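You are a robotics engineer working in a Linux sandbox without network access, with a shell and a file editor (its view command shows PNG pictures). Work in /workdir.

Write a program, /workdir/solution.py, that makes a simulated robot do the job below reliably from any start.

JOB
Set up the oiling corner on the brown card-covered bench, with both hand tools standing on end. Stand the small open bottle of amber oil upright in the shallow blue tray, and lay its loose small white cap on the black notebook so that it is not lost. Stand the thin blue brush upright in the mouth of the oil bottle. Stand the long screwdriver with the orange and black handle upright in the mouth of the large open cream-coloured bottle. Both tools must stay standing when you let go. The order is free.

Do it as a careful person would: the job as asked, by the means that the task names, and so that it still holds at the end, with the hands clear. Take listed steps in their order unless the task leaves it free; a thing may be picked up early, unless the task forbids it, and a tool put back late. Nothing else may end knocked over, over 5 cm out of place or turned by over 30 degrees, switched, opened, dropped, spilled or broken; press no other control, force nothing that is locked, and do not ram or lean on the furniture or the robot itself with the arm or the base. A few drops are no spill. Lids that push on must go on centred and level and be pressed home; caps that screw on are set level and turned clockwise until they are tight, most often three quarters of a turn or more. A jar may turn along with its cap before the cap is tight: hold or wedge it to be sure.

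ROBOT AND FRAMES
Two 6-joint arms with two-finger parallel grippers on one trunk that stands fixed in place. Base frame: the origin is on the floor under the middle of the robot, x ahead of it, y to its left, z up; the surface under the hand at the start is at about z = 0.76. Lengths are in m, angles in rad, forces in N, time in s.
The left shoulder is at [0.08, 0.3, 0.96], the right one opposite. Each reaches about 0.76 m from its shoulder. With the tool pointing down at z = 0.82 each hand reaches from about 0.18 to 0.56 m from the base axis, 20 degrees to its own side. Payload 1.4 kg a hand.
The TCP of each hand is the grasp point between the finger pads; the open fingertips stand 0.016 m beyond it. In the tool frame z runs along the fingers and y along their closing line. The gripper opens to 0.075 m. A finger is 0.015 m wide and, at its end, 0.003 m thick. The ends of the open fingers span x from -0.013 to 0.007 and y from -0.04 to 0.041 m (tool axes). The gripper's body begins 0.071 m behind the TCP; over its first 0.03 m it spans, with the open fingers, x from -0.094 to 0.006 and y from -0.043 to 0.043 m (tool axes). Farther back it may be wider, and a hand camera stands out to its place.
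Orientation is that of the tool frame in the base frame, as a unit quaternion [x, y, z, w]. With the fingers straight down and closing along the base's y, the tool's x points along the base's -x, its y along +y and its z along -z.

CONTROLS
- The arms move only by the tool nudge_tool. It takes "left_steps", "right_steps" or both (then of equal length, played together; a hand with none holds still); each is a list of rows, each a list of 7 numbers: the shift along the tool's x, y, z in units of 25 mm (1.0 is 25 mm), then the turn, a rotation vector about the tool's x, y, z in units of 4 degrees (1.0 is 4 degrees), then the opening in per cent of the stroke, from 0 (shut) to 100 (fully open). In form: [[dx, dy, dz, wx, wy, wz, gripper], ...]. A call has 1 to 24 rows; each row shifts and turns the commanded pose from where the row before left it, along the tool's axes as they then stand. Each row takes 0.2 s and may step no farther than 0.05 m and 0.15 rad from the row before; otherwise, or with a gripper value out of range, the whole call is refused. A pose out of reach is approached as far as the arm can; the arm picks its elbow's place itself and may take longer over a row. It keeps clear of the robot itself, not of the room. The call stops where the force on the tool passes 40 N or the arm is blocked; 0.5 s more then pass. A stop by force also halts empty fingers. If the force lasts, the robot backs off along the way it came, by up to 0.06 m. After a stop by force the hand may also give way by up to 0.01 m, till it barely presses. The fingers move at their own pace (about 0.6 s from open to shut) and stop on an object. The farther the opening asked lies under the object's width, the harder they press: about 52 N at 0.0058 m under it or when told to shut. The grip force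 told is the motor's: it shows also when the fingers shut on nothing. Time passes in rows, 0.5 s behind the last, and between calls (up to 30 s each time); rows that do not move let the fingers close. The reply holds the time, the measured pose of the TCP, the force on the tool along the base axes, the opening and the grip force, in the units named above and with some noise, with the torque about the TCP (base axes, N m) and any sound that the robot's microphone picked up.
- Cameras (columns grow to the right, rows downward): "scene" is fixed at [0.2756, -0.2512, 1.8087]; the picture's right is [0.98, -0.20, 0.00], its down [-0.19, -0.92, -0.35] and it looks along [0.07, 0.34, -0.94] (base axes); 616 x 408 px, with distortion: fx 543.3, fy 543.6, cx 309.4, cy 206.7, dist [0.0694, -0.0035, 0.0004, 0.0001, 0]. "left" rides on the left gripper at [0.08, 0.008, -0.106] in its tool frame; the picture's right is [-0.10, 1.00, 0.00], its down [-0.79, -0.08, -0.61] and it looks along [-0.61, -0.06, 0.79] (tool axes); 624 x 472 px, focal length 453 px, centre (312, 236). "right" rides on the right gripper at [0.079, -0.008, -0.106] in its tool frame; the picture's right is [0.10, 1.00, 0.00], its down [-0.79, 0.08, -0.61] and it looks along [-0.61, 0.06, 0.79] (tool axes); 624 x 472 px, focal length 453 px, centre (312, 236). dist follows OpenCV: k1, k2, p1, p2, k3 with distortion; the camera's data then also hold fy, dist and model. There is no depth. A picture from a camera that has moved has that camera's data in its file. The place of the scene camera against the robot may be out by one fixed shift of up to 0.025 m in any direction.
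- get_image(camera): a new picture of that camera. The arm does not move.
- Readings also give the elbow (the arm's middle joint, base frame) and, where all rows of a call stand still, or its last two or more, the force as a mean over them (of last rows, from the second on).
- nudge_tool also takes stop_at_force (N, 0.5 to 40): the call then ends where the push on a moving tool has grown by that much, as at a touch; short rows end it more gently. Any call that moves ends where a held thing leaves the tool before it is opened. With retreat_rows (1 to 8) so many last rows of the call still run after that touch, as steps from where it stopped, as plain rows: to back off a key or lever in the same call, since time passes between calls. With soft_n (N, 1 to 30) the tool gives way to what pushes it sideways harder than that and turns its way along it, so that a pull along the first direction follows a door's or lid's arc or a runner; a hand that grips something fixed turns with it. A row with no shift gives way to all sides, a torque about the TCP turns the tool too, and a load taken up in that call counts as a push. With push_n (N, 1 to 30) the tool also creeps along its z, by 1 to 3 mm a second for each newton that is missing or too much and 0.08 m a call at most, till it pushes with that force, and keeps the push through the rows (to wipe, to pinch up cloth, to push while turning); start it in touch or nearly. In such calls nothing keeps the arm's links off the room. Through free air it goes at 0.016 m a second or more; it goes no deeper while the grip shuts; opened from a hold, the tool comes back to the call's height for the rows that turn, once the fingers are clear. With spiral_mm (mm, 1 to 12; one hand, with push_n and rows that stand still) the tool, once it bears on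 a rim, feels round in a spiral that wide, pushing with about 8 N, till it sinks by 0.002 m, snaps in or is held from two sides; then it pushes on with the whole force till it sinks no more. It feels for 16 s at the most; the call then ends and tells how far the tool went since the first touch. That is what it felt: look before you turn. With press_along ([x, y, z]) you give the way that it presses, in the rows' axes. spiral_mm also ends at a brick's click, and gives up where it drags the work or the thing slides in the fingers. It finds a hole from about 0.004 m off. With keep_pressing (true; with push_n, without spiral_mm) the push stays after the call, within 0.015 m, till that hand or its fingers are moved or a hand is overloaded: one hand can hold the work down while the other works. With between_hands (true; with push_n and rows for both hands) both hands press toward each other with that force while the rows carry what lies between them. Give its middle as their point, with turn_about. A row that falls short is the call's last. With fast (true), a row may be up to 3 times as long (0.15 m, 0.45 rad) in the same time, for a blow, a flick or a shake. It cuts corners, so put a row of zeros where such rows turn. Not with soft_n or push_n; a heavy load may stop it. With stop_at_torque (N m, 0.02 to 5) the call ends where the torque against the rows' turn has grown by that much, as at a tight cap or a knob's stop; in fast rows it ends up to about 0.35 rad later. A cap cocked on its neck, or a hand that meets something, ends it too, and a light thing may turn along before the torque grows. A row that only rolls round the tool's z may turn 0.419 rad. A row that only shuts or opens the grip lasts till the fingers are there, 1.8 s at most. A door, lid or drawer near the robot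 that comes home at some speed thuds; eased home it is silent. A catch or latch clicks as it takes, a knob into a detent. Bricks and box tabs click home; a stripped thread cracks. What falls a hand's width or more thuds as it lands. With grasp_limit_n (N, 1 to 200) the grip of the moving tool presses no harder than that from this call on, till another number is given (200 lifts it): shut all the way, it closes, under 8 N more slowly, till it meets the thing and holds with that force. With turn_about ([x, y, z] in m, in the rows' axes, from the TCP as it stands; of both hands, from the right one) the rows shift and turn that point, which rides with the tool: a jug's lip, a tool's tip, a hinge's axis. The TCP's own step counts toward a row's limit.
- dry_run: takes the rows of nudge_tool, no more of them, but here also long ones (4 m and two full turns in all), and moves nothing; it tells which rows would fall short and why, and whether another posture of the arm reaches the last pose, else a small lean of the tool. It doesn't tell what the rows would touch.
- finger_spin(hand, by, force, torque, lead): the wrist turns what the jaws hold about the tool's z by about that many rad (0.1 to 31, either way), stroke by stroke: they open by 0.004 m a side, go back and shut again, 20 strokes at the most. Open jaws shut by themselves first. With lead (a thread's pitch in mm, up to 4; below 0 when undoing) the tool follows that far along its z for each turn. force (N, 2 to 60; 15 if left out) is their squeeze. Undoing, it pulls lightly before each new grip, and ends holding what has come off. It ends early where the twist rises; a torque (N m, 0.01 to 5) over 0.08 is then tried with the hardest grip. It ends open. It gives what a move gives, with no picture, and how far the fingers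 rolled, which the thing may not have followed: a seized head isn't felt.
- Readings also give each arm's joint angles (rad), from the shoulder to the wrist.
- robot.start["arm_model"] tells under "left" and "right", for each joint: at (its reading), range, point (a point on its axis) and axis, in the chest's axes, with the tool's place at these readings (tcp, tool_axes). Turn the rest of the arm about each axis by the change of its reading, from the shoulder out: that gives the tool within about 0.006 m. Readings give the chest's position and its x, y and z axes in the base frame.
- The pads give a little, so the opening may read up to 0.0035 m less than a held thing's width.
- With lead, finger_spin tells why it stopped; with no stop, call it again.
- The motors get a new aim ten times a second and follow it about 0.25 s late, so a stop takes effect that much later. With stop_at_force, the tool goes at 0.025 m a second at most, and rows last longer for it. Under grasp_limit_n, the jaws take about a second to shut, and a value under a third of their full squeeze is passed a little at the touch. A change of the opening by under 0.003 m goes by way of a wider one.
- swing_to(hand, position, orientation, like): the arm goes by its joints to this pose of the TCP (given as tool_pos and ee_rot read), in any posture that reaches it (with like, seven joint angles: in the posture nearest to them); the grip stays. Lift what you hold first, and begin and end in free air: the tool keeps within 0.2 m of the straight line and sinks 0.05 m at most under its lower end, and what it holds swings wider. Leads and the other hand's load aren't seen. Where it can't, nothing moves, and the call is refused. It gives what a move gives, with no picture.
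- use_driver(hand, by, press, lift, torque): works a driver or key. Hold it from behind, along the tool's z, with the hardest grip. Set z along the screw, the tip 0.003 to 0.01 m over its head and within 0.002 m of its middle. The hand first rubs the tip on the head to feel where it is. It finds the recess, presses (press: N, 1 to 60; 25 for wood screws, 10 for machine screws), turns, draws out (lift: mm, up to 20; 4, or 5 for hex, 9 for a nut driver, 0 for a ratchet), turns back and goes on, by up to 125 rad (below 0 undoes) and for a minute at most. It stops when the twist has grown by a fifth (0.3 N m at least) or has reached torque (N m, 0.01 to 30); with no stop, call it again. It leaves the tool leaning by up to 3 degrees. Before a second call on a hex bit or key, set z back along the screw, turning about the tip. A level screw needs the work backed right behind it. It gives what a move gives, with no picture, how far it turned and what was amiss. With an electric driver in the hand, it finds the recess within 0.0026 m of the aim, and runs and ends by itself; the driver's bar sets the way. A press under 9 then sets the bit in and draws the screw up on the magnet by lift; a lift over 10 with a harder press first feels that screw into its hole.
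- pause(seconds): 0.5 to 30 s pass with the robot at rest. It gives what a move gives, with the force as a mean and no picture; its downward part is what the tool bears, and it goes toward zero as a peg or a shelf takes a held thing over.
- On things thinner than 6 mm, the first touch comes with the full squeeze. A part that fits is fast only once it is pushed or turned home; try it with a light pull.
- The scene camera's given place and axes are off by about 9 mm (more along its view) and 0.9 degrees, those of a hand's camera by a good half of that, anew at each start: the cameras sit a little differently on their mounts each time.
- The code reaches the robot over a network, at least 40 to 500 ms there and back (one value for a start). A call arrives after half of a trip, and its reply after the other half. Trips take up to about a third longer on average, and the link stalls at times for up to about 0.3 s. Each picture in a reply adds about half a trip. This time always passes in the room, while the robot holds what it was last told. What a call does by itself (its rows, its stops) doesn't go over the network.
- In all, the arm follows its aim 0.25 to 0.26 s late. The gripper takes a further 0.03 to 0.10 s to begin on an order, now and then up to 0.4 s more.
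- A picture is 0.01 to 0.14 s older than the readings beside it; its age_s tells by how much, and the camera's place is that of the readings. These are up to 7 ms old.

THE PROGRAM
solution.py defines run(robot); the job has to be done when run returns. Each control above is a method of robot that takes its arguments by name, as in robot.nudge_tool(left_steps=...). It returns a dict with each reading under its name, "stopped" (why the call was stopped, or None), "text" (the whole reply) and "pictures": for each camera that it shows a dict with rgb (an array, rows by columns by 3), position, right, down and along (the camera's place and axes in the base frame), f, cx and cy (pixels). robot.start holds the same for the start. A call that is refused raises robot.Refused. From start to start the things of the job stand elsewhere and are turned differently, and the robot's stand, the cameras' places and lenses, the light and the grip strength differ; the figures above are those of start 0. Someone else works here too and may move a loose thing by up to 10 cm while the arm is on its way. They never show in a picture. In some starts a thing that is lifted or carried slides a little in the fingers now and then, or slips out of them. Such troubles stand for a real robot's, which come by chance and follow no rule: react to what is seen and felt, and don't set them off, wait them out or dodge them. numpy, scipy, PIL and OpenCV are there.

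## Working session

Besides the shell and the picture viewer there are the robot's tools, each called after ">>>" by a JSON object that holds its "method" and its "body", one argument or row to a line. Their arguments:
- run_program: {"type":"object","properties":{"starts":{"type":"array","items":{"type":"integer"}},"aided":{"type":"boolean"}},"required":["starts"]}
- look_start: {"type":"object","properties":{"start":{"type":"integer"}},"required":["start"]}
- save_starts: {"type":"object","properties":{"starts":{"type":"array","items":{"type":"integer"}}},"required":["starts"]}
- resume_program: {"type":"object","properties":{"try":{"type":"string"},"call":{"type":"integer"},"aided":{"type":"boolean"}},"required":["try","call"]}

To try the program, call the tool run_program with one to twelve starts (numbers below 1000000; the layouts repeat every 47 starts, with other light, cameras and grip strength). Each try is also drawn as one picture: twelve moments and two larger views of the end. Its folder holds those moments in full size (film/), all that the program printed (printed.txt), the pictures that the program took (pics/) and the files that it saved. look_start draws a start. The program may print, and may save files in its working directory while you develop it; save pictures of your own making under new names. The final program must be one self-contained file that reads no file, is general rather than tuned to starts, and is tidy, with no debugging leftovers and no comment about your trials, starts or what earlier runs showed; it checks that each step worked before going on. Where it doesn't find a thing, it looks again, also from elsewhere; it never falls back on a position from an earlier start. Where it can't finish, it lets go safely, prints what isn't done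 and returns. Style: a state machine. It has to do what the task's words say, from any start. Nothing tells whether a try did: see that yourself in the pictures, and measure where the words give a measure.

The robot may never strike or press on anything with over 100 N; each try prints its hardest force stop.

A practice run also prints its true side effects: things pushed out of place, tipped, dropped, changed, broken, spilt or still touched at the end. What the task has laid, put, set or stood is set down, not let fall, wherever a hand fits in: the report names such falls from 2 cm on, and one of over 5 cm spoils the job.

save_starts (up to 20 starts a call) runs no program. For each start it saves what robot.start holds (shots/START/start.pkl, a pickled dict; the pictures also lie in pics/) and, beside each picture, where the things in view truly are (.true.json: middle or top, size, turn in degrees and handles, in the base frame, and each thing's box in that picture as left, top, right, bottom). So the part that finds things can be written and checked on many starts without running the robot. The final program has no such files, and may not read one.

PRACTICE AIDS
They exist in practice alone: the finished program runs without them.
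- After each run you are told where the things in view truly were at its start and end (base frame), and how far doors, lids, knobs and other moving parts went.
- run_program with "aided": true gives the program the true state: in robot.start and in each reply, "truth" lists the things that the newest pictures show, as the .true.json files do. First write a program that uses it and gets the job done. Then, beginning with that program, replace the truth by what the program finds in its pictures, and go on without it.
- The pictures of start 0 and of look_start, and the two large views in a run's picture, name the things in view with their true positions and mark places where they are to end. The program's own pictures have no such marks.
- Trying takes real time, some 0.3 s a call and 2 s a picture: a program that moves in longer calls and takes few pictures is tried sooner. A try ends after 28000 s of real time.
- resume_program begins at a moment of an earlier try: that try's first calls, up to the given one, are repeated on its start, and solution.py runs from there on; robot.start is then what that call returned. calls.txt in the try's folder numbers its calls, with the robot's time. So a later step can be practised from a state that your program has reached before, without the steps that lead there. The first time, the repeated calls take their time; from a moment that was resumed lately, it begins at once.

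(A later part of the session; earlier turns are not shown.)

```bash
cd /workdir; cat src/a_geometry.py src/b_shapes.py
```

```text
import collections
import copy

import cv2
import numpy as np
from scipy.spatial.transform import Rotation

UP = np.array([0.0, 0.0, 1.0])
BENCH = 0.761


# ---------------------------------------------------------------- geometry

def spin(axis, angle):
    """Rotation matrices about a coordinate axis."""
    angle = np.asarray(angle, float)
    i, j = (axis + 1) % 3, (axis + 2) % 3
    m = np.zeros(angle.shape + (3, 3))
    m[..., axis, axis] = 1
    m[..., i, i] = m[..., j, j] = np.cos(angle)
    m[..., j, i] = np.sin(angle)
    m[..., i, j] = -np.sin(angle)
    return m


def norm(v):
    return np.sqrt(np.sum(np.square(v), axis=-1))


def unit(v):
    return v / np.maximum(norm(v), 1e-12)[..., None]


class Pose:
    """A position and a rotation matrix, or arrays of them."""

    def __init__(self, p=(0.0, 0.0, 0.0), r=np.eye(3)):
        self.p, self.r = np.asarray(p, float), np.asarray(r, float)

    def __matmul__(self, other):
        return Pose(self.p + (self.r @ other.p[..., None])[..., 0], self.r @ other.r)

    def __getitem__(self, index):
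        return Pose(self.p[index], self.r[index])

    def inverse(self):
        back = np.swapaxes(self.r, -1, -2)
        return Pose(-(back @ self.p[..., None])[..., 0], back)

    def to_world(self, points):
        return points @ np.swapaxes(self.r, -1, -2) + self.p[..., None, :]

    def to_local(self, points):
        return (points - self.p[..., None, :]) @ self.r

    def shifted(self, shift):
        return Pose(self.p + shift, self.r)

    def moved(self, step):
        """Shifted by step[:3] and turned about its origin by step[3:], in base axes."""
        return Pose(self.p + step[:3], Rotation.from_rotvec(step[3:]).as_matrix() @ self.r)

    def step_to(self, other):
        return np.r_[other.p - self.p, Rotation.from_matrix(other.r @ self.r.T).as_rotvec()]


# -------------------------------------------------------------- kinematics

SIDE = {"left": 1.0, "right": -1.0}
UPPER_ARM, FOREARM, FOREARM_BEND, WRIST, HAND, CRANK = 0.264, 0.2523, 0.2402, 0.0735, 0.1667, 0.044
JOINT_LOW = np.array([-1.6, -0.5, FOREARM_BEND + 0.25, -1.535, -1.42, -2.059])
JOINT_HIGH = np.array([1.6, 2.059, 3.054, 1.535, 1.42, 2.059])
STROKE = 0.075


def arm_foot(hand):
    return np.array([0.06, 0.3 * SIDE[hand], 0.96])


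def forward(hand, q):
    """The TCP's pose and the arm's shoulder, elbow and wrist frames at joint angles q."""
    yaw = spin(2, q[..., 0])
    shoulder = arm_foot(hand) + 0.02 * yaw[..., 0]
    elbow = shoulder + UPPER_ARM * (yaw @ spin(1, q[..., 1]))[..., 2]
    wrist = elbow + FOREARM * (yaw @ spin(1, q[..., 1] + q[..., 2] - FOREARM_BEND))[..., 2]
    pitch = yaw @ spin(1, q[..., 1:4].sum(-1))
    r = pitch @ spin(0, q[..., 4]) @ spin(2, q[..., 5])
    tcp = wrist + WRIST * pitch[..., 2] + HAND * r[..., 2] + CRANK * r[..., 0]
    return Pose(tcp, r), shoulder, elbow, Pose(wrist, pitch)


def backward(hand, tcp):
    """Joint angles for TCP poses; those out of reach come out beyond the joint limits."""
    d = tcp.p - HAND * tcp.r[..., 2] - CRANK * tcp.r[..., 0] - arm_foot(hand)
    yaw = np.arctan2(d[..., 1], d[..., 0])
    m = spin(2, -yaw) @ tcp.r
    pitch = np.arctan2(m[..., 0, 2], m[..., 2, 2]) % (2 * np.pi)
    out = np.hypot(d[..., 0], d[..., 1]) - 0.02 - WRIST * np.sin(pitch)
    high = d[..., 2] - WRIST * np.cos(pitch)
    cosine = (out ** 2 + high ** 2 - UPPER_ARM ** 2 - FOREARM ** 2) / (2 * UPPER_ARM * FOREARM)
    bend = np.arccos(np.clip(cosine, -1, 1))
    lean = np.arctan2(out, high) - np.arctan2(FOREARM * np.sin(bend), UPPER_ARM + FOREARM * np.cos(bend))
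    return np.stack([yaw, lean, bend + FOREARM_BEND, pitch - lean - bend - FOREARM_BEND,
                     np.arcsin(np.clip(-m[..., 1, 2], -1, 1)), np.arctan2(m[..., 1, 0], m[..., 1, 1])], -1)


def joint_room(q):
    """About how far the joints are from their limits, and from bringing the wrist over the arm's foot."""
    out = (0.02 + UPPER_ARM * np.sin(q[..., 1]) + FOREARM * np.sin(q[..., 1] + q[..., 2] - FOREARM_BEND)
           + WRIST * np.sin(q[..., 1:4].sum(-1)))
    return np.minimum(np.minimum(q - JOINT_LOW, JOINT_HIGH - q).min(-1), 4 * (out - 0.13))


# Balls that cover a finger (x, z, radius, how far the middle lies outside the gap) and the gripper's body.
FINGER_BALLS = np.array([[0.002, 0.010, 0.004, 0.001], [0.002, -0.003, 0.005, 0.002], [-0.011, -0.001, 0.004, 0.002],
                         [0.000, -0.018, 0.007, 0.003], [-0.022, -0.014, 0.005, 0.003], [-0.002, -0.034, 0.009, 0.006],
                         [-0.036, -0.028, 0.007, 0.005], [-0.007, -0.054, 0.014, 0.011], [-0.032, -0.052, 0.014, 0.010],
                         [-0.056, -0.050, 0.012, 0.010], [-0.083, -0.066, 0.014, 0.012]])
BODY_BALLS = np.array([[x, y, -0.084, 0.017] for x in (-0.008, -0.044, -0.08) for y in (-0.028, 0, 0.028)]
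                      + [[-0.044, 0, z, 0.033] for z in (-0.115, -0.145, -0.175)]
                      + [[x, 0, -0.121, 0.008] for x in (0.0, 0.02, 0.04, 0.06)] + [[0.088, 0, -0.121, 0.016]])
TIP_BALLS, ALL_FINGER_BALLS = 6, 2 * len(FINGER_BALLS)
NO_BALLS = np.zeros((0, 4))


def hand_balls(width):
    """Rows of x, y, z, radius in the tool frame; the first TIP_BALLS are the finger ends."""
    fingers = [[x, side * (width / 2 + out), z, radius] for x, z, radius, out in FINGER_BALLS for side in (-1, 1)]
    return np.vstack([fingers, BODY_BALLS])


def arm_balls(hand, q, tool_balls):
    """Middles and radii of the balls that cover the tool and the arm."""
    tcp, shoulder, elbow, wrist = forward(hand, q)
    joint = wrist.to_world(np.array([[-0.065, 0, WRIST], [-0.04, 0, WRIST / 2], [0, 0, 0]]))
    links = [elbow + (wrist.p - elbow) * t for t in (0, 0.25, 0.5, 0.75)]
    links += [shoulder + (elbow - shoulder) * t for t in (0.4, 0.7)]
    middles = np.concatenate([tcp.to_world(tool_balls[:, :3]), joint, np.stack(links, -2)], -2)
    return middles, np.r_[tool_balls[:, 3], 0.04, 0.04, 0.045, 0.055, 0.05, 0.045, 0.04, 0.045, 0.045]


# ------------------------------------------------------------------ things

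def rounded(length, width, corner, z):
    """Points round a level rectangle with rounded corners."""
    angle = (np.arange(4)[:, None] + np.linspace(0, 1, 9)).ravel() * np.pi / 2
    middles = np.repeat([[1, 1], [-1, 1], [-1, -1], [1, -1]], 9, 0) * [length / 2 - corner, width / 2 - corner]
    return np.c_[middles + corner * np.c_[np.cos(angle), np.sin(angle)], np.full(36, z)]


def discs(*rings):
    """Points round an upright body, given as (z, diameter) pairs."""
    return np.vstack([rounded(diameter, diameter, diameter / 2, z) for z, diameter in rings])


def rod(*rings):
    """Points round a body along x, given as (x, diameter) pairs."""
    return discs(*rings)[:, [2, 0, 1]]


def slab(*sections):
    """Corners of a body, given as (z, x from, x to, y from, y to) sections."""
    return np.array([[x, y, z] for z, x0, x1, y0, y1 in sections for x in (x0, x1) for y in (y0, y1)])


class Kind:
    """How a thing looks and how much room it takes, in its own frame.

    outlines: (points, tone, samples, grain). The points' convex hull shows as a patch of that tone, with details
        as fine as grain. Tone "all ..." has no edge there, "other" is any edge, "line" a thin bright line.
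    sure: the score from which a match counts.    rough: how far the outlines may be from the real ones.
    period: the turn after which it looks the same, 0 if it is round.
    hollow: how far from the origin the first outline's tone may lie.
    blocks: (length, width, corner, top) of upright prisms.    balls: rows of x, y, z, radius.
    rest: the origin's height above what it lies on.    front: outlines count only above this z.
    """

    def __init__(self, label, outlines, sure, rough=0.0004, period=0.0, hollow=0.0, blocks=(), balls=NO_BALLS,
                 rest=0.0, front=-1.0):
        self.label, self.outlines, self.sure, self.rough = label, outlines, sure, rough
        self.period, self.hollow, self.rest, self.front = period, hollow, rest, front
        self.blocks, self.balls = blocks, np.array(balls)
        self.points = np.vstack([outline[0] for outline in outlines])
        self.middle = (self.points.min(0) + self.points.max(0)) / 2
        self.radius = norm(self.points[:, :2]).max()
        self.grain = min(outline[3] for outline in outlines)


TRAY_FLOOR, NOTEBOOK_TOP, OIL_MOUTH, GLUE_MOUTH = 0.004, 0.013, 0.097, 0.171
BRUSH_END, BRUSH_TIP, DRIVER_TIP = -0.043, 0.068, 0.103

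KINDS = {
    "tray": Kind("blue tray", [
        (np.vstack([rounded(0.11, 0.075, 0.0088, z) for z in (0.0145, 0.013)] + [rounded(0.104, 0.068, 0.004, 0)]),
         "slate", 60, 0.004)],
        0.6, period=np.pi, hollow=0.03, blocks=[(0.11, 0.075, 0.008, 0.016)]),
    "basket": Kind("basket", [(rounded(0.36, 0.28, 0.045, 0.104), "red", 48, 0.009)],
                   0.45, 0.004, np.pi, 0.14, [(0.36, 0.28, 0.04, 0.107)]),
    "notebook": Kind("notebook", [
        (np.vstack([rounded(0.153, 0.21, 0.002, z) for z in (0, 0.013)]), "black", 56, 0.007),
        (rounded(0.115, 0.17, 0.002, 0.013), "all black", 16, 0.007)],
        0.6, 0.0015, np.pi, 0.02, [(0.155, 0.21, 0.002, NOTEBOOK_TOP)]),
    "glue": Kind("cream bottle", [
        (rounded(0.031, 0.024, 0.009, GLUE_MOUTH), "darker", 32, 0.002),
        (np.vstack([rounded(0.088, 0.07, 0.02, z) for z in (0.006, 0.128)] + [discs((0.152, 0.036))]),
         "other", 40, 0.003),
        (rounded(0.07, 0.055, 0.02, 0.138), "all cream", 20, 0.003)],
        0.65, period=np.pi,
        blocks=[(0.088, 0.07, 0.02, 0.138), (0.062, 0.054, 0.025, 0.148), (0.039, 0.039, 0.0195, GLUE_MOUTH)],
        balls=[[x, 0, z, 0.041] for x in (-0.009, 0.009) for z in (0.036, 0.07, 0.105)] + [[0, 0, 0.15, 0.022]]),
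    "oil": Kind("oil bottle", [
        (discs((0.05, 0.038)), "all amber", 20, 0.002),
        (discs((0.083, 0.025)), "line", 32, 0.002),
        (discs((0, 0.046), (0.004, 0.052), (0.062, 0.052), (0.082, 0.028)), "amber", 36, 0.003)],
        0.4, hollow=0.015, blocks=[(0.052, 0.052, 0.026, 0.07), (0.028, 0.028, 0.014, OIL_MOUTH)],
        balls=[[0, 0, 0.024, 0.029], [0, 0, 0.05, 0.029], [0, 0, 0.082, 0.016]]),
    "cap": Kind("white cap", [
        (discs((0.014, 0.027), (0.012, 0.028), (0, 0.028)), "white", 28, 0.0025),
        (discs((0.014, 0.027)), "white", 18, 0.0025),
        (discs((0.014, 0.014)), "all white", 10, 0.0025)],
        0.58, blocks=[(0.028, 0.028, 0.014, 0.014)], balls=[[0, 0, 0.007, 0.014]]),
    "screwdriver": Kind("screwdriver", [
        (rod((-0.016, 0.014), (-0.006, 0.014)), "all orange", 12, 0.003),
        (rod((-0.097, 0.016), (-0.093, 0.018)), "all orange", 8, 0.003),
        (rod((-0.075, 0.016), (-0.035, 0.014)), "all black", 12, 0.003),
        (rod((-0.1015, 0.014), (-0.099, 0.023), (-0.094, 0.029), (-0.085, 0.0325), (-0.06, 0.0325), (-0.008, 0.0255),
             (-0.003, 0.023), (0, 0.017)), "handle", 60, 0.003),
        (rod((0.004, 0.0055), (DRIVER_TIP, 0.0055)), "other", 32, 0.0025)],
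        0.58, 0.001, period=2 * np.pi, hollow=0.014, rest=0.015,
        balls=[[x, 0, 0, 0.017] for x in np.linspace(-0.086, -0.012, 6)]
        + [[x, 0, 0, 0.005] for x in np.linspace(0.012, 0.098, 8)]),
    "brush": Kind("blue brush", [
        (rod((BRUSH_END, 0.009), (0.043, 0.009)), "blue", 64, 0.0025),
        (rod((0.047, 0.006), (BRUSH_TIP, 0.005)), "other", 16, 0.002),
        (rod((0.049, 0.001), (0.062, 0.001)), "all grey", 8, 0.002)],
        0.55, period=2 * np.pi, rest=0.0045, balls=[[x, 0, 0, 0.0055] for x in np.linspace(-0.039, 0.064, 10)]),
    "tape": Kind("tape roll", [
        (discs((0.044, 0.086)), "cream", 24, 0.004), (discs((0.044, 0.056)), "darker", 24, 0.004),
        (discs((0.044, 0.072)), "all cream", 12, 0.004)],
        0.55, 0.001, hollow=0.036, blocks=[(0.086, 0.086, 0.043, 0.044)]),
    "shoe": Kind("shoe", [
        (rounded(0.235, 0.1, 0.05, 0.025), "black", 48, 0.01),
        (rounded(0.18, 0.05, 0.025, 0.04), "all black", 16, 0.01)],
        0.55, 0.008, np.pi, 0.02, [(0.24, 0.105, 0.05, 0.07)]),
}
BRUSH_END_ONLY = Kind("blue brush", [(rod((BRUSH_END, 0.009), (BRUSH_END + 0.03, 0.009)), "blue", 32, 0.0025)],
                      0.5, 0.0008, balls=KINDS["brush"].balls)
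FINGER_END = [(0.016, -0.004, 0.0072, 0.0, 0.0028), (-0.012, -0.0296, 0.0072, 0.0007, 0.0079)]
FINGERS = Kind("open fingers", [((slab(*FINGER_END) + [0, STROKE / 2, 0]) * [1, side, 1], "darker", 60, 0.001)
                                for side in (-1, 1)], 0.8, 0.0002, front=-0.006)


def gripper_hulls(width):
    """Convex bodies, in the tool frame, that hide part of the hand's own picture."""
    finger = slab((0.018, -0.006, 0.009, -0.001, 0.004), (-0.012, -0.033, 0.009, -0.001, 0.01),
                  (-0.065, -0.09, 0.009, 0.002, 0.03))
    return [(finger + [0, width / 2, 0]) * [1, side, 1] for side in (-1, 1)] + [
        slab((-0.066, -0.09, 0.009, -0.05, 0.05), (-0.08, -0.09, 0.009, -0.05, 0.05))]
```

```bash
cd /workdir; cat src/c_vision.py
```

```text
# ------------------------------------------------------------------ vision

def ramp(value, low, high):
    """0 at low, 1 at high."""
    return np.clip((value - low) / (high - low), 0, 1)


def sample(image, pixels):
    """The image's values at pixels of any shape."""
    flat = np.clip(pixels, -9, 9999).astype(np.float32).reshape(-1, 2)
    rows = np.concatenate([flat, np.zeros((-len(flat) % 512 or 512, 2), np.float32)]).reshape(-1, 512, 2)
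    values = cv2.remap(image, rows, None, cv2.INTER_LINEAR, borderMode=cv2.BORDER_REPLICATE)
    return values.reshape((-1,) + image.shape[2:])[:len(flat)].reshape(pixels.shape[:-1] + image.shape[2:])


def camera_of(picture):
    u, _, v = np.linalg.svd(np.stack([picture["right"], picture["down"], picture["along"]], 1))
    return Pose(picture["position"], u @ v)


class View:
    """One picture, freed of distortion, with maps of how far each pixel has each tone."""

    def __init__(self, picture, camera):
        self.camera, self.focal = camera, picture["f"]
        self.lens = np.array([[picture["f"], 0, picture["cx"] - 0.5],
                              [0, picture.get("fy", picture["f"]), picture["cy"] - 0.5], [0, 0, 1]])
        image = np.asarray(picture["rgb"], np.float32)
        inside = np.ones(image.shape[:2], np.float32)
        if "dist" in picture:
            image, inside = (cv2.undistort(i, self.lens, np.array(picture["dist"], float)) for i in (image, inside))
        self.open = cv2.erode((inside > 0.99).astype(np.float32), np.ones((5, 5)), borderValue=0)
        self.image = cv2.GaussianBlur(image, (0, 0), 0.7)
        self.log = np.log(self.image + 10)
        light = self.log.mean(2)
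        self.tones = {"brighter": light / 0.3, "darker": -light / 0.3}
        self.blockers, self.least_shown = None, 0.45

    def project(self, points):
        local = self.camera.to_local(points) @ self.lens.T
        return local[..., :2] / np.maximum(local[..., 2:], 1e-3)

    def pixel_size(self, point):
        return max(self.camera.to_local(point[None])[0, 2], 0.03) / self.focal

    def cover(self, points):
        """Leave out what lies behind a convex body."""
        ahead = points[self.camera.to_local(points)[:, 2] > 0.01]
        if len(ahead) > 2:
            cv2.fillConvexPoly(self.open, cv2.convexHull(self.project(ahead).round().astype(np.int32)), 0)

    def judge_tones(self, earlier):
        """Make the tone maps, judged against the bench card's colour, and return that colour."""
        x, y = np.meshgrid(np.arange(0.2, 0.7, 0.005), np.arange(-0.35, 0.3, 0.005))
        pixels = self.project(np.c_[x.ravel(), y.ravel(), np.full(x.size, BENCH)])
        colours = sample(self.log, pixels)[sample(self.open, pixels) > 0.5]
        warm = colours[(np.abs(np.diff(colours) + 0.23) < 0.2).all(1) & (colours[:, 1] > np.log(55))]
        card = np.log([180.0, 153.0, 128.0]) if earlier is None else earlier
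        if len(warm) > 150:
            colour = np.median(warm, 0)
            card = colour if earlier is None else (colour + card + (colour - card).mean()) / 2
        red, green, blue = np.moveaxis(self.log - card.astype(np.float32), -1, 0)
        light, a, b = (red + green + blue) / 3, green - red, blue - green
        self.tones.update(
            slate=ramp(a + b, 0.2, 0.5) * ramp(light, -0.9, -0.6) * ramp(a + b, 1.5, 1.2),
            blue=ramp(a + b, 0.3, 0.8) * ramp(light, -1.6, -1.2),
            black=ramp(light, -0.2, -0.5) * ramp(a, -0.15, 0),
            white=np.maximum(ramp(a + b, 0.12, 0.24) * ramp(light, -0.25, 0), ramp(light, 0.2, 0.4)),
            grey=ramp(a + b, 0.02, 0.17) * ramp(a + b, 0.5, 0.35),
            cream=ramp(a, 0.03, 0.09) * ramp(light, -0.5, -0.25) * ramp(b, 0.14, 0.07),
            amber=ramp(b, -0.06, -0.2) * ramp(a, -0.2, -0.1) * ramp(light, 0.25, 0.05),
            orange=ramp(a, -0.06, -0.18) * ramp(b, -0.03, -0.1) * ramp(a, -0.8, -0.6),
            red=ramp(a, -0.4, -0.8))
        self.tones["handle"] = np.minimum(self.tones["orange"] + ramp(light, -0.4, -0.8) * ramp(a + b, 0.0, 0.14), 1)
        return card

    def contrast(self, tone, inner, outer):
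        """About 1 where an outline of this tone passes between the inner and the outer pixel."""
        if tone.startswith("all "):
            return sample(self.tones[tone[4:]], (inner + outer) / 2)
        if tone == "other":
            return norm(sample(self.log, inner) - sample(self.log, outer)) / 0.4
        if tone == "line":
            sides = [sample(self.tones["brighter"], p + (p - other) / 4) for p, other in ((inner, outer), (outer, inner))]
            return 1.5 * (sample(self.tones["brighter"], (inner + outer) / 2) - 0.7 * np.maximum(*sides)
                          - 0.3 * np.minimum(*sides))
        return sample(self.tones[tone], inner) - sample(self.tones[tone], outer)

    def contours(self, kind, pose, share=1.0):
        """For each outline: tone, grain, unhidden points along it in the thing's frame, their normals in the picture."""
        for points, tone, count, grain in kind.outlines:
            placed = pose.to_world(points)
            pixels, depth = self.project(placed), np.maximum(self.camera.to_local(placed)[:, 2], 1e-3)
            first = cv2.convexHull(pixels.astype(np.float32), returnPoints=False)[:, 0]
            second = np.roll(first, -1)
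            sides = pixels[second] - pixels[first]
            ends = np.r_[0, np.cumsum(norm(sides) + 1e-9)]
            places = (np.arange(int(count * share)) + 0.5) / int(count * share) * ends[-1]
            k = np.searchsorted(ends, places) - 1
            first, second, t = first[k], second[k], (places - ends[k]) / np.diff(ends)[k]
            t = (t * depth[first] / (t * depth[first] + (1 - t) * depth[second]))[:, None]
            edge = points[first] * (1 - t) + points[second] * t
            keep = edge[:, 2] > kind.front
            if self.blockers:
                keep &= ~self.blockers.hide(self.camera.p, pose.to_world(edge))
            yield tone, max(grain, 1.4 * self.pixel_size(pose.p)), edge[keep], unit(sides[k, ::-1] * [1, -1])[keep]

    def scores(self, kind, pose, shifts, share=1.0):
        """How well a thing matches at each shift of a pose (about 0 to 1), and how much of it is in sight."""
        moves = (shifts @ self.camera.r @ self.lens.T).astype(np.float32)[:, None]
        total = seen = 0
        for tone, grain, edge, normals in self.contours(kind, pose, share):
            local, across = self.camera.to_local(pose.to_world(edge)), np.c_[normals, np.zeros(len(edge))] * grain
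            inner, outer = (((local + side * across) @ self.lens.T).astype(np.float32) + moves for side in (-1, 1))
            inner, outer = (p[..., :2] / np.maximum(p[..., 2:], 1e-3) for p in (inner, outer))
            shown = sample(self.open, outer) * sample(self.open, inner)
            total = total + (np.clip(self.contrast(tone, inner, outer), -0.5, 1) * shown).sum(1)
            seen = seen + shown.sum(1)
        whole = share * sum(outline[2] for outline in kind.outlines)
        return total / np.maximum(seen, self.least_shown * whole), seen / whole

    def shown(self, kind, pose):
        return self.scores(kind, pose, np.zeros((1, 3)))[1][0]

    def evidence(self, kind, pose):
        """The score of a pose if what is out of sight counts half."""
        score, shown = self.scores(kind, pose, np.zeros((1, 3)))
        return (score * shown + (1 - shown) / 2)[0]

    def search(self, kind, pose, reach, swing, axes=np.eye(3), allowed=None):
        """The best match within reach along the first two axes and within swing about the third: score, pose."""
        size = self.pixel_size(pose.p)
        step = max(kind.grain, 1.4 * size)
        a, b = np.meshgrid(*(np.arange(-(r // step), r // step + 1) * step for r in np.broadcast_to(reach, 2)))
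        shifts = np.c_[a.ravel(), b.ravel()] @ axes[:, :2].T
        if allowed is not None:
            shifts = shifts[allowed(pose.p + shifts)]
        if len(shifts) > 4000:
            points, tone = kind.outlines[0][:2]
            window = np.ones((2 * min(int((kind.hollow + step) / size), 100) + 1,) * 2)
            near = cv2.dilate(self.tones[tone.replace("all ", "")] * self.open, window)
            near = sample(near, self.project(pose.to_world(points.mean(0)[None] * UP) + shifts))
            shifts = shifts[near > 0.4] if tone.replace("all ", "") not in ("darker", "brighter") else shifts
        turn = 2 * step / kind.radius
        turns = min(swing, kind.period / 2 + turn / 2 * (kind.period > 0)) // turn
        rough = []
        for angle in np.arange(-turns, turns + 1) * turn if len(shifts) else []:
            turned = pose.moved(np.r_[0, 0, 0, axes[:, 2] * angle])
            scores = self.scores(kind, turned, shifts, 0.4 if len(shifts) > 300 else 1.0)[0]
            rough += [(scores[k], turned.shifted(shifts[k])) for k in np.argsort(-scores)[:3]]
        close = np.array([[i, j, 0] for i in range(-2, 3) for j in range(-2, 3)]) @ axes.T * step / 2
        best = (0.0, pose)
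        for _, match in sorted(rough, key=lambda item: -item[0])[:8]:
            scores = self.scores(kind, match, close)[0]
            best = max(best, (float(scores.max()), match.shifted(close[scores.argmax()])), key=lambda item: item[0])
        return best

    def edges(self, kind, pose, reach):
        """Points of the outlines, their normals, and the pixels where they are seen, within reach grains."""
        found = []
        for tone, grain, edge, normals in self.contours(kind, pose):
            if tone.startswith("all ") or not len(edge):
                continue
            wide = grain / self.pixel_size(pose.p)
            far = max(reach * wide, 2.0)
            steps, normal = np.arange(-far - 0.5, far + 0.75, 0.5), normals[:, None]
            pixels = self.project(pose.to_world(edge))[:, None] + steps[:, None] * normal
            wide = wide if tone == "line" else min(wide, 3.0)
            fits = self.contrast(tone, pixels - wide * normal, pixels + wide * normal)
            sharp = fits if tone == "line" else norm(sample(self.image, pixels + 0.75 * normal)
                                                     - sample(self.image, pixels - 0.75 * normal))
            sharp = cv2.GaussianBlur(sharp.astype(np.float32), (0, 1), wide * 0.6 if tone == "line" else 0.5)
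            peak = (sharp[:, 1:-1] >= sharp[:, :-2]) & (sharp[:, 1:-1] > sharp[:, 2:]) & (fits[:, 1:-1] > 0.2)
            strength = peak * (sharp * np.minimum(fits, 0.7) * np.exp(-0.5 * (steps / far) ** 2))[:, 1:-1]
            i, k = np.arange(len(edge)), strength.argmax(1) + 1
            before, at, after = sharp[i, k - 1], sharp[i, k], sharp[i, k + 1]
            fine = 0.25 * (before - after) / np.minimum(before - 2 * at + after, -1e-9)
            keep = (strength.max(1) > 0) & (sample(self.open, pixels[i, k]) > 0.99)
            found.append((edge[keep], normals[keep], (pixels[i, k] + fine[:, None] * normals)[keep]))
        return [np.concatenate(part) for part in zip(*found)] if found else [np.zeros((0, n)) for n in (3, 2, 2)]
```

```bash
cd /workdir; cat src/d_world.py
```

```text
# ------------------------------------------------------- what is known so far

ROBOT_BLOCKS = [(Pose([0.041, 0, 0]), 0.248, 0.874, 0.0, 0.862), (Pose(), 0.06, 0.06, 0.03, 2.0)]
# The room behind the things of the job is unknown and walled off: each wall's direction, distance from them and top.
WALLS = [(spin(2, 0.0), 0.095, 2.0), (spin(2, -0.44), 0.058, 0.97)]
ON_BENCH = np.array([0.02, 0.02, 0.001, 0.006, 0.006, 0.4])
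LYING = np.array([0.02, 0.02, 0.001, 0.012, 0.012, 0.4])
IN_HAND = np.array([0.004, 0.004, 0.004, 0.05, 0.05, 0.05])
SLACK = np.radians([0.15, 0.15, 0.2, 0.25, 0.25, 0.3])
FIRST_SIGHT = 0.07
TOOLS = ("brush", "screwdriver")
END_FOR_END = {"brush": Pose([0, 0, 0], spin(2, np.pi)), "screwdriver": Pose([-0.102, 0, 0], spin(2, np.pi))}
JOB_THINGS = ("tray", "notebook", "glue", "oil", "cap") + TOOLS


def reading_pose(readings, hand):
    return Pose(readings[hand + "_tool_pos"], Rotation.from_quat(readings[hand + "_ee_rot"]).as_matrix())


class Obstacles:
    """Upright prisms and balls."""

    def __init__(self, blocks, balls):
        self.blocks, self.balls = blocks, np.vstack([NO_BALLS] + balls).astype(np.float32)

    def distance(self, points):
        """From each point to the nearest obstacle; below 0 inside one."""
        x, y, z = np.ascontiguousarray(np.moveaxis(points, -1, 0), np.float32)
        nearest = np.ones(x.shape, np.float32)
        for pose, length, width, corner, top in self.blocks:
            dx, dy, yaw = x - float(pose.p[0]), y - float(pose.p[1]), np.arctan2(pose.r[1, 0], pose.r[0, 0])
            c, s = float(np.cos(yaw)), float(np.sin(yaw))
            a, b = np.abs(c * dx + s * dy) - (length / 2 - corner), np.abs(c * dy - s * dx) - (width / 2 - corner)
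            level = np.sqrt(np.maximum(a, 0) ** 2 + np.maximum(b, 0) ** 2) + np.minimum(np.maximum(a, b), 0) - corner
            high = z - float(top)
            outside = np.sqrt(np.maximum(level, 0) ** 2 + np.maximum(high, 0) ** 2)
            nearest = np.minimum(nearest, outside + np.minimum(np.maximum(level, high), 0))
        for bx, by, bz, radius in self.balls:
            nearest = np.minimum(nearest, np.sqrt((x - bx) ** 2 + (y - by) ** 2 + (z - bz) ** 2) - radius)
        return nearest

    def hide(self, eye, points):
        """Whether the line of sight from each eye to each point is blocked."""
        way = eye[..., None, :] - points
        reach = np.minimum(norm(way) - 0.03, 0.4)[..., None] * np.linspace(0.02, 1, 26)
        return self.distance(points[..., None, :] + reach[..., None] * unit(way)[..., None, :]).min(-1) < 0


class World:
    """A Kalman filter over the things' poses and the errors of the arms and cameras, fed with outlines."""

    def __init__(self, start):
        self.state, self.index, self.spread = {}, {}, np.zeros((0, 0))
        self.kinds, self.cards, self.mounts, self.held, self.carried = {}, {}, {}, {}, set()
        self.q, self.width, self.taken_from = {}, {}, [np.array([0.52, -0.12, BENCH])]
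        self.put("scene", camera_of(start["pictures"]["scene"]), [0.012] * 6)
        for hand in SIDE:
            self.mounts[hand] = reading_pose(start, hand).inverse() @ camera_of(start["pictures"][hand])
            self.put(hand + " mount", self.mounts[hand], [0.005] * 3 + [0.007] * 3)
            self.put(hand + " joints", np.zeros(6), [0.015, 0.02, 0.03, 0.035, 0.035, 0.035])
            self.put(hand + " slack", np.zeros(6), SLACK)
            self.put(hand + " foot", np.zeros(3), [0.005] * 3)
            # Over the bench the joints' errors show in the hand's attitude, but hardly in its position.
            self.q[hand] = backward(hand, Pose([0.4, 0.3 * SIDE[hand], 0.885], spin(1, np.pi)))
            foot, joints, mix = self.index[hand + " foot"], self.index[hand + " joints"], np.eye(len(self.spread))
            mix[np.ix_(foot, joints)] = -self.rates(hand + " fingers", self.state)[:3, joints]
            self.spread = mix @ self.spread @ mix.T
        self.follow(start)

    def __getitem__(self, name):
        return self.state[name]

    def put(self, name, value, spread):
        """Set one part of the state and forget what was known of it."""
        if name not in self.index:
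            self.index[name] = len(self.spread) + np.arange(len(spread))
            self.spread = np.pad(self.spread, (0, len(spread)))
        k = self.index[name]
        self.state[name] = value
        self.spread[k, :] = self.spread[:, k] = 0
        self.spread[k, k] = np.square(spread)

    def free(self, name):
        """Whether a thing is held or is a tool on end, so that it may be anywhere in height and tilt."""
        return self.holder(name) is not None or name in TOOLS and name in self.kinds and self[name].r[2, 0] < -0.7

    def place(self, name, pose, scale=1.0):
        self.kinds.setdefault(name, KINDS[name])
        self.state[name] = pose
        self.put(name, pose, (IN_HAND if self.free(name) else LYING if name in TOOLS else ON_BENCH) * scale)

    def stand(self, name, pose):
        """Expect a tool on end in its bottle, where only the end of the brush shows."""
        self.kinds[name] = BRUSH_END_ONLY if name == "brush" else KINDS[name]
        self.place(name, pose, 1.5)

    def forget(self, name):
        self.kinds.pop(name, None)

    def imagine(self, name, pose, scale=1.0):
        """A copy of the world with one thing elsewhere."""
        trial = copy.copy(self)
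        trial.state, trial.spread = dict(self.state), self.spread.copy()
        trial.place(name, pose, scale)
        return trial

    def floor_at(self, point, name):
        """The height of what a thing would rest on here."""
        for support, height in (("notebook", NOTEBOOK_TOP), ("tray", TRAY_FLOOR)):
            if support in self.kinds and name in ("cap", "oil") + TOOLS and self.inside(support, point[None])[0]:
                return BENCH + height
        return BENCH

    def inside(self, name, points, margin=0.0):
        """Whether points lie over a thing, at least margin from its edge."""
        half = np.array(self.kinds[name].blocks[0][:2]) / 2 - margin
        return (np.abs(self[name].to_local(points)[..., :2]) < half).all(-1)

    # ---- the arms

    def follow(self, readings):
        """Take over new readings; held things go along with the hands."""
        for hand in SIDE:
            self.q[hand], self.width[hand] = backward(hand, reading_pose(readings, hand)), readings[hand + "_width"]
        for hand, (name, grip) in self.held.items():
            pose = self.tcp(hand) @ grip
            if norm(pose.p - self[name].p) > 0.001:
                self.carried.add(name)
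            self.state[name] = pose

    def holder(self, name):
        return next((hand for hand, (held, _) in self.held.items() if held == name), None)

    def take(self, hand, name, grip):
        """Note a thing as held. A tool is round, so its z may be taken to point back along the fingers."""
        if name in TOOLS:
            side = unit(np.cross(-UP, grip.r[:, 0]))
            grip = Pose(grip.p, np.c_[grip.r[:, 0], side, np.cross(grip.r[:, 0], side)])
        self.taken_from.append(self[name].p)
        self.held[hand], self.kinds[name] = (name, grip), KINDS[name]
        self.place(name, self.tcp(hand) @ grip)

    def tcp(self, hand, q=None, state=None):
        """Where the hand truly is at joint readings q."""
        state, q = state or self.state, self.q[hand] if q is None else q
        return forward(hand, q + state[hand + " joints"] + state[hand + " slack"])[0].shifted(state[hand + " foot"])

    def joints_for(self, hand, tcp):
        return backward(hand, tcp.shifted(-self[hand + " foot"])) - self[hand + " joints"] - self[hand + " slack"]

    def load_balls(self, name, grip):
        balls = self.kinds[name].balls
        return np.c_[grip.to_world(balls[:, :3]), balls[:, 3]]

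    def tool_balls(self, hand):
        load = self.load_balls(*self.held[hand]) if hand in self.held else NO_BALLS
        return np.vstack([hand_balls(self.width[hand]), load])

    def arm_balls(self, hand, q, tool_balls):
        middles, radii = arm_balls(hand, q + self[hand + " joints"] + self[hand + " slack"], tool_balls)
        return middles + self[hand + " foot"], radii

    def obstacles(self, without=(), arms=(), reserved=NO_BALLS, walls=WALLS):
        """What the arms must keep clear of; without the walls, what blocks the view."""
        blocks, balls = list(ROBOT_BLOCKS), [reserved]
        known = np.array(self.taken_from + [self[name].p for name in JOB_THINGS if name in self.kinds and not self.free(name)])
        for r, distance, top in walls:
            blocks.append((Pose(r[:, 0] * ((known @ r[:, 0]).max() + distance + 0.5), r), 1.0, 3.0, 0.0, top))
        for name, kind in self.kinds.items():
            pose = self[name]
            if name in without or self.holder(name) not in (None,) + tuple(arms):
                continue
            if kind.blocks and self.holder(name) is None:
                blocks += [(pose, length, width, corner, pose.p[2] + top) for length, width, corner, top in kind.blocks]
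            else:
                balls.append(self.load_balls(name, pose))
        for hand in arms:
            balls.append(np.column_stack(self.arm_balls(hand, self.q[hand], hand_balls(self.width[hand]))))
        return Obstacles(blocks, balls)

    # ---- the filter

    def pose_of(self, part, state):
        """The pose of a thing, a camera or a pair of fingers."""
        hand, _, what = part.partition(" ")
        if hand not in SIDE:
            return state[part]
        return self.tcp(hand, state=state) if what == "fingers" else self.tcp(hand, state=state) @ state[hand + " mount"]

    def rates(self, part, state):
        """How a part's pose changes with the state."""
        rates, hand = np.zeros((6, len(self.spread))), part.partition(" ")[0]
        if hand not in SIDE:
            rates[:, self.index[part]] = np.eye(6)
            return rates
        pose, tcp = self.pose_of(part, state), self.tcp(hand, state=state)
        turned = self.tcp(hand, self.q[hand] + 1e-4 * np.eye(6), state) @ (tcp.inverse() @ pose)
        by_joint = np.c_[turned.p - pose.p, Rotation.from_matrix(turned.r @ pose.r.T).as_rotvec()].T / 1e-4
        rates[:, self.index[hand + " joints"]] = rates[:, self.index[hand + " slack"]] = by_joint
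        rates[:3, self.index[hand + " foot"]] = np.eye(3)
        if part == hand:
            rates[:, self.index[hand + " mount"]] = np.kron(np.eye(2), tcp.r)
        return rates

    def doubt(self, camera, part):
        """Standard deviation of a part's position as seen from a camera."""
        lever = self.pose_of(part, self.state).p - self.pose_of(camera, self.state).p
        own, seen = self.rates(camera, self.state), self.rates(part, self.state)
        rates = seen[:3] - own[:3] - np.cross(own[3:].T, lever).T
        return np.sqrt(np.linalg.eigvalsh(rates @ self.spread @ rates.T).max())

    def solve(self, camera, view, edges):
        """The likeliest state given the edges, its covariance, and how surprising it is."""
        state, step, eye = self.state, np.zeros(len(self.spread)), np.eye(len(self.spread))
        for leniency in (300, 100, 8, 3, 2, 2):
            eyepose, own = self.pose_of(camera, state), self.rates(camera, state)
            rows, misses = [], []
            for part, (points, normals, pixels) in edges.items():
                pose = self.pose_of(part, state)
                placed = pose.to_world(points)
                local = eyepose.to_local(placed)
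                depth = np.maximum(local[:, 2:], 0.02)
                miss = ((local @ view.lens.T)[:, :2] / depth - pixels) * normals
                pull = np.c_[normals, -(normals * local[:, :2] / depth).sum(1)] * view.focal / depth @ eyepose.r.T
                row = (np.c_[pull, np.cross(placed - pose.p, pull)] @ self.rates(part, state)
                       - np.c_[pull, np.cross(placed - eyepose.p, pull)] @ own)
                noise = np.hypot(0.5, self.kinds.get(part, FINGERS).rough * view.focal / depth[:, 0])
                weight = np.sqrt(0.2 / (noise ** 2 + (miss.sum(1) / leniency) ** 2))
                rows.append(row * weight[:, None])
                misses.append(miss.sum(1) * weight)
            rows, misses = np.vstack(rows), np.concatenate(misses)
            spread = np.linalg.solve(eye + self.spread @ rows.T @ rows, self.spread)
            wanted = rows @ step - misses
            step = spread @ rows.T @ wanted
            state = {name: value.moved(step[self.index[name]]) if isinstance(value, Pose)
                     else value + step[self.index[name]] for name, value in self.state.items()}
        return state, (spread + spread.T) / 2, step @ rows.T @ (wanted - rows @ step)

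    def view(self, camera, picture):
        """Prepare a picture; a hand's picture also brings that arm's newest pose."""
        if camera in SIDE:
            self.q[camera] = backward(camera, camera_of(picture) @ self.mounts[camera].inverse())
            self.put(camera + " slack", np.zeros(6), SLACK)
        for hand, (name, grip) in self.held.items():
            if hand == camera or name in self.carried:
                self.place(name, self.tcp(hand) @ grip)
        self.carried.clear()
        view = View(picture, self.pose_of(camera, self.state))
        if camera in SIDE and self.width[camera] > STROKE - 0.002 and self.doubt(camera, camera + " fingers") > 0.0008:
            reach = 3.5 * self.doubt(camera, camera + " fingers")
            score, pose = view.search(FINGERS, self.tcp(camera), reach, 0, view.camera.r)
            if score > FINGERS.sure:
                self.absorb(camera, view, {camera + " fingers": pose})
        for hull in gripper_hulls(self.width[camera]) if camera in SIDE else []:
            view.cover(self.tcp(camera).to_world(hull))
        for hand in SIDE if camera == "scene" else []:
            for middle, radius in zip(*self.arm_balls(hand, self.q[hand], self.tool_balls(hand))):
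                view.cover(middle + discs((0, 2 * radius + 0.01)))
        self.cards[camera] = view.judge_tones(self.cards.get(camera))
        return view

    def sight(self, camera, view, name):
        """Let the view know what may hide a thing."""
        view.blockers = self.obstacles([name], [hand for hand in SIDE if camera in SIDE and hand != camera], walls=())

    def unclaimed(self, name, points):
        """Whether a thing could lie at these points, given the others."""
        free = (points[:, 0] > 0.15) & (points[:, 0] < 0.82) & (np.abs(points[:, 1]) < 0.45)
        if name not in JOB_THINGS:
            near = [norm(points - self[other].p) < 0.3 for other in JOB_THINGS if other in self.kinds]
            free &= np.any(near, 0)
        for other, kind in self.kinds.items():
            bears = other in ("notebook", "tray") and name in ("cap", "oil") + TOOLS
            if other != name and kind.blocks and not bears and self.holder(other) is None:
                free &= ~self.inside(other, points, 0.005)
        return free

    def seek(self, view, name, anywhere):
        """Search a picture for a thing lying on the bench, near where it was or anywhere."""
        kind, plain = KINDS[name], copy.copy(view)
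        middle = np.array([0.5, 0, 0]) if anywhere else self[name].p
        plain.blockers, plain.least_shown = None, 0.75
        _, pose = plain.search(kind, Pose([middle[0], middle[1], BENCH + kind.rest]), (0.35, 0.45) if anywhere else 0.13,
                               np.pi, allowed=lambda points: self.unclaimed(name, points))
        plain.blockers, plain.least_shown = view.blockers, 0.6
        return plain.search(kind, pose.shifted(UP * (self.floor_at(pose.p, name) - BENCH)), 0.01, 0.1)

    def match(self, camera, view, name):
        """Search a picture for a thing near where it should be: score, pose, and the share of it in sight."""
        kind, pose = self.kinds[name], self[name]
        if view.camera.to_local(pose.to_world(kind.points))[:, 2].min() < 0.03:
            return 0.0, pose, 0.0
        shown = view.shown(kind, pose)
        if shown < 0.2:
            return 0.0, pose, shown
        reach = min(3 * self.doubt(camera, name) + 0.008, 0.08)
        if self.free(name):
            way = unit(pose.p - view.camera.p)
            across = unit(np.cross(view.camera.r[:, 1], way))
            return view.search(kind, pose, reach + 0.008, 0.3, np.c_[across, np.cross(way, across), way]) + (shown,)
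        score, found = view.search(kind, pose, reach, 0.5 if name in ("glue", "brush") else 0.15)
        if name in TOOLS and shown > 0.7:
            flipped_score, flipped = view.search(kind, found @ END_FOR_END[name], 0.012, 0.1)
            if view.evidence(kind, flipped) > view.evidence(kind, found) + (0.12 if camera == "scene" else 0.05):
                score, found = flipped_score, flipped
        return score, found, shown

    def absorb(self, camera, view, matches):
        """Update the state with matched outlines. A thing that disagrees with the rest has been moved."""
        def edges_at(poses, reach):
            found = {}
            for part, pose in poses.items():
                if part in self.kinds:
                    self.sight(camera, view, part)
                found[part] = view.edges(self.kinds.get(part, FINGERS), pose, reach)
            return {part: edges for part, edges in found.items() if len(edges[0]) >= 8}

        def loosened(name):
            trial = self.imagine(name, matches[name], 3 if self.free(name) else 1)
            return trial.solve(camera, view, edges)[2], name, trial

        edges = edges_at(matches, 1.5)
        if not edges:
            return
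        state, _, surprise = self.solve(camera, view, edges)
        while surprise > 25 and set(edges) <= set(self.kinds):
            less, _, trial = min(map(loosened, edges), key=lambda item: item[0])
            if less > surprise - 10:
                break
            self.state, self.spread = trial.state, trial.spread
            state, _, surprise = self.solve(camera, view, edges)
        view.camera = self.pose_of(camera, state)
        edges = edges_at({part: self.pose_of(part, state) for part in edges}, 0.6)
        if edges and surprise < 60:
            self.state, self.spread, _ = self.solve(camera, view, edges)
        view.camera = self.pose_of(camera, self.state)

    def observe(self, camera, picture, missing=()):
        """Learn from a picture, in which the missing things are sought everywhere; returns the things seen."""
        view, matches, self.report = self.view(camera, picture), {}, {}
        for name in KINDS:
            self.sight(camera, view, name)
            if name in missing:
                score, pose = self.seek(view, name, True)
                moved, shown = score > KINDS[name].sure + FIRST_SIGHT, 1
                score *= moved
            elif name in self.kinds:
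                score, pose, shown = self.match(camera, view, name)
                moved = score > self.kinds[name].sure and pose.r[:, 0] @ self[name].r[:, 0] < 0
                if score < self.kinds[name].sure + FIRST_SIGHT and shown > 0.7 and not self.free(name) and name in JOB_THINGS:
                    other_score, other_pose = self.seek(view, name, False)
                    if other_score > max(KINDS[name].sure + FIRST_SIGHT, score + 0.2):
                        score, pose, moved = other_score, other_pose, True
            else:
                continue
            self.report[name] = (score, shown, moved)
            if moved:
                self.kinds[name] = KINDS[name]
                self.place(name, pose)
            if score > self.kinds.get(name, KINDS[name]).sure:
                matches[name] = pose
        self.absorb(camera, view, matches)
        self.last_view = view
        for hand, (name, grip) in list(self.held.items()):
            if name not in matches:
                self.state[name] = self.tcp(hand) @ grip
            self.held[hand] = (name, self.tcp(hand).inverse() @ self[name])
        return set(matches)
```

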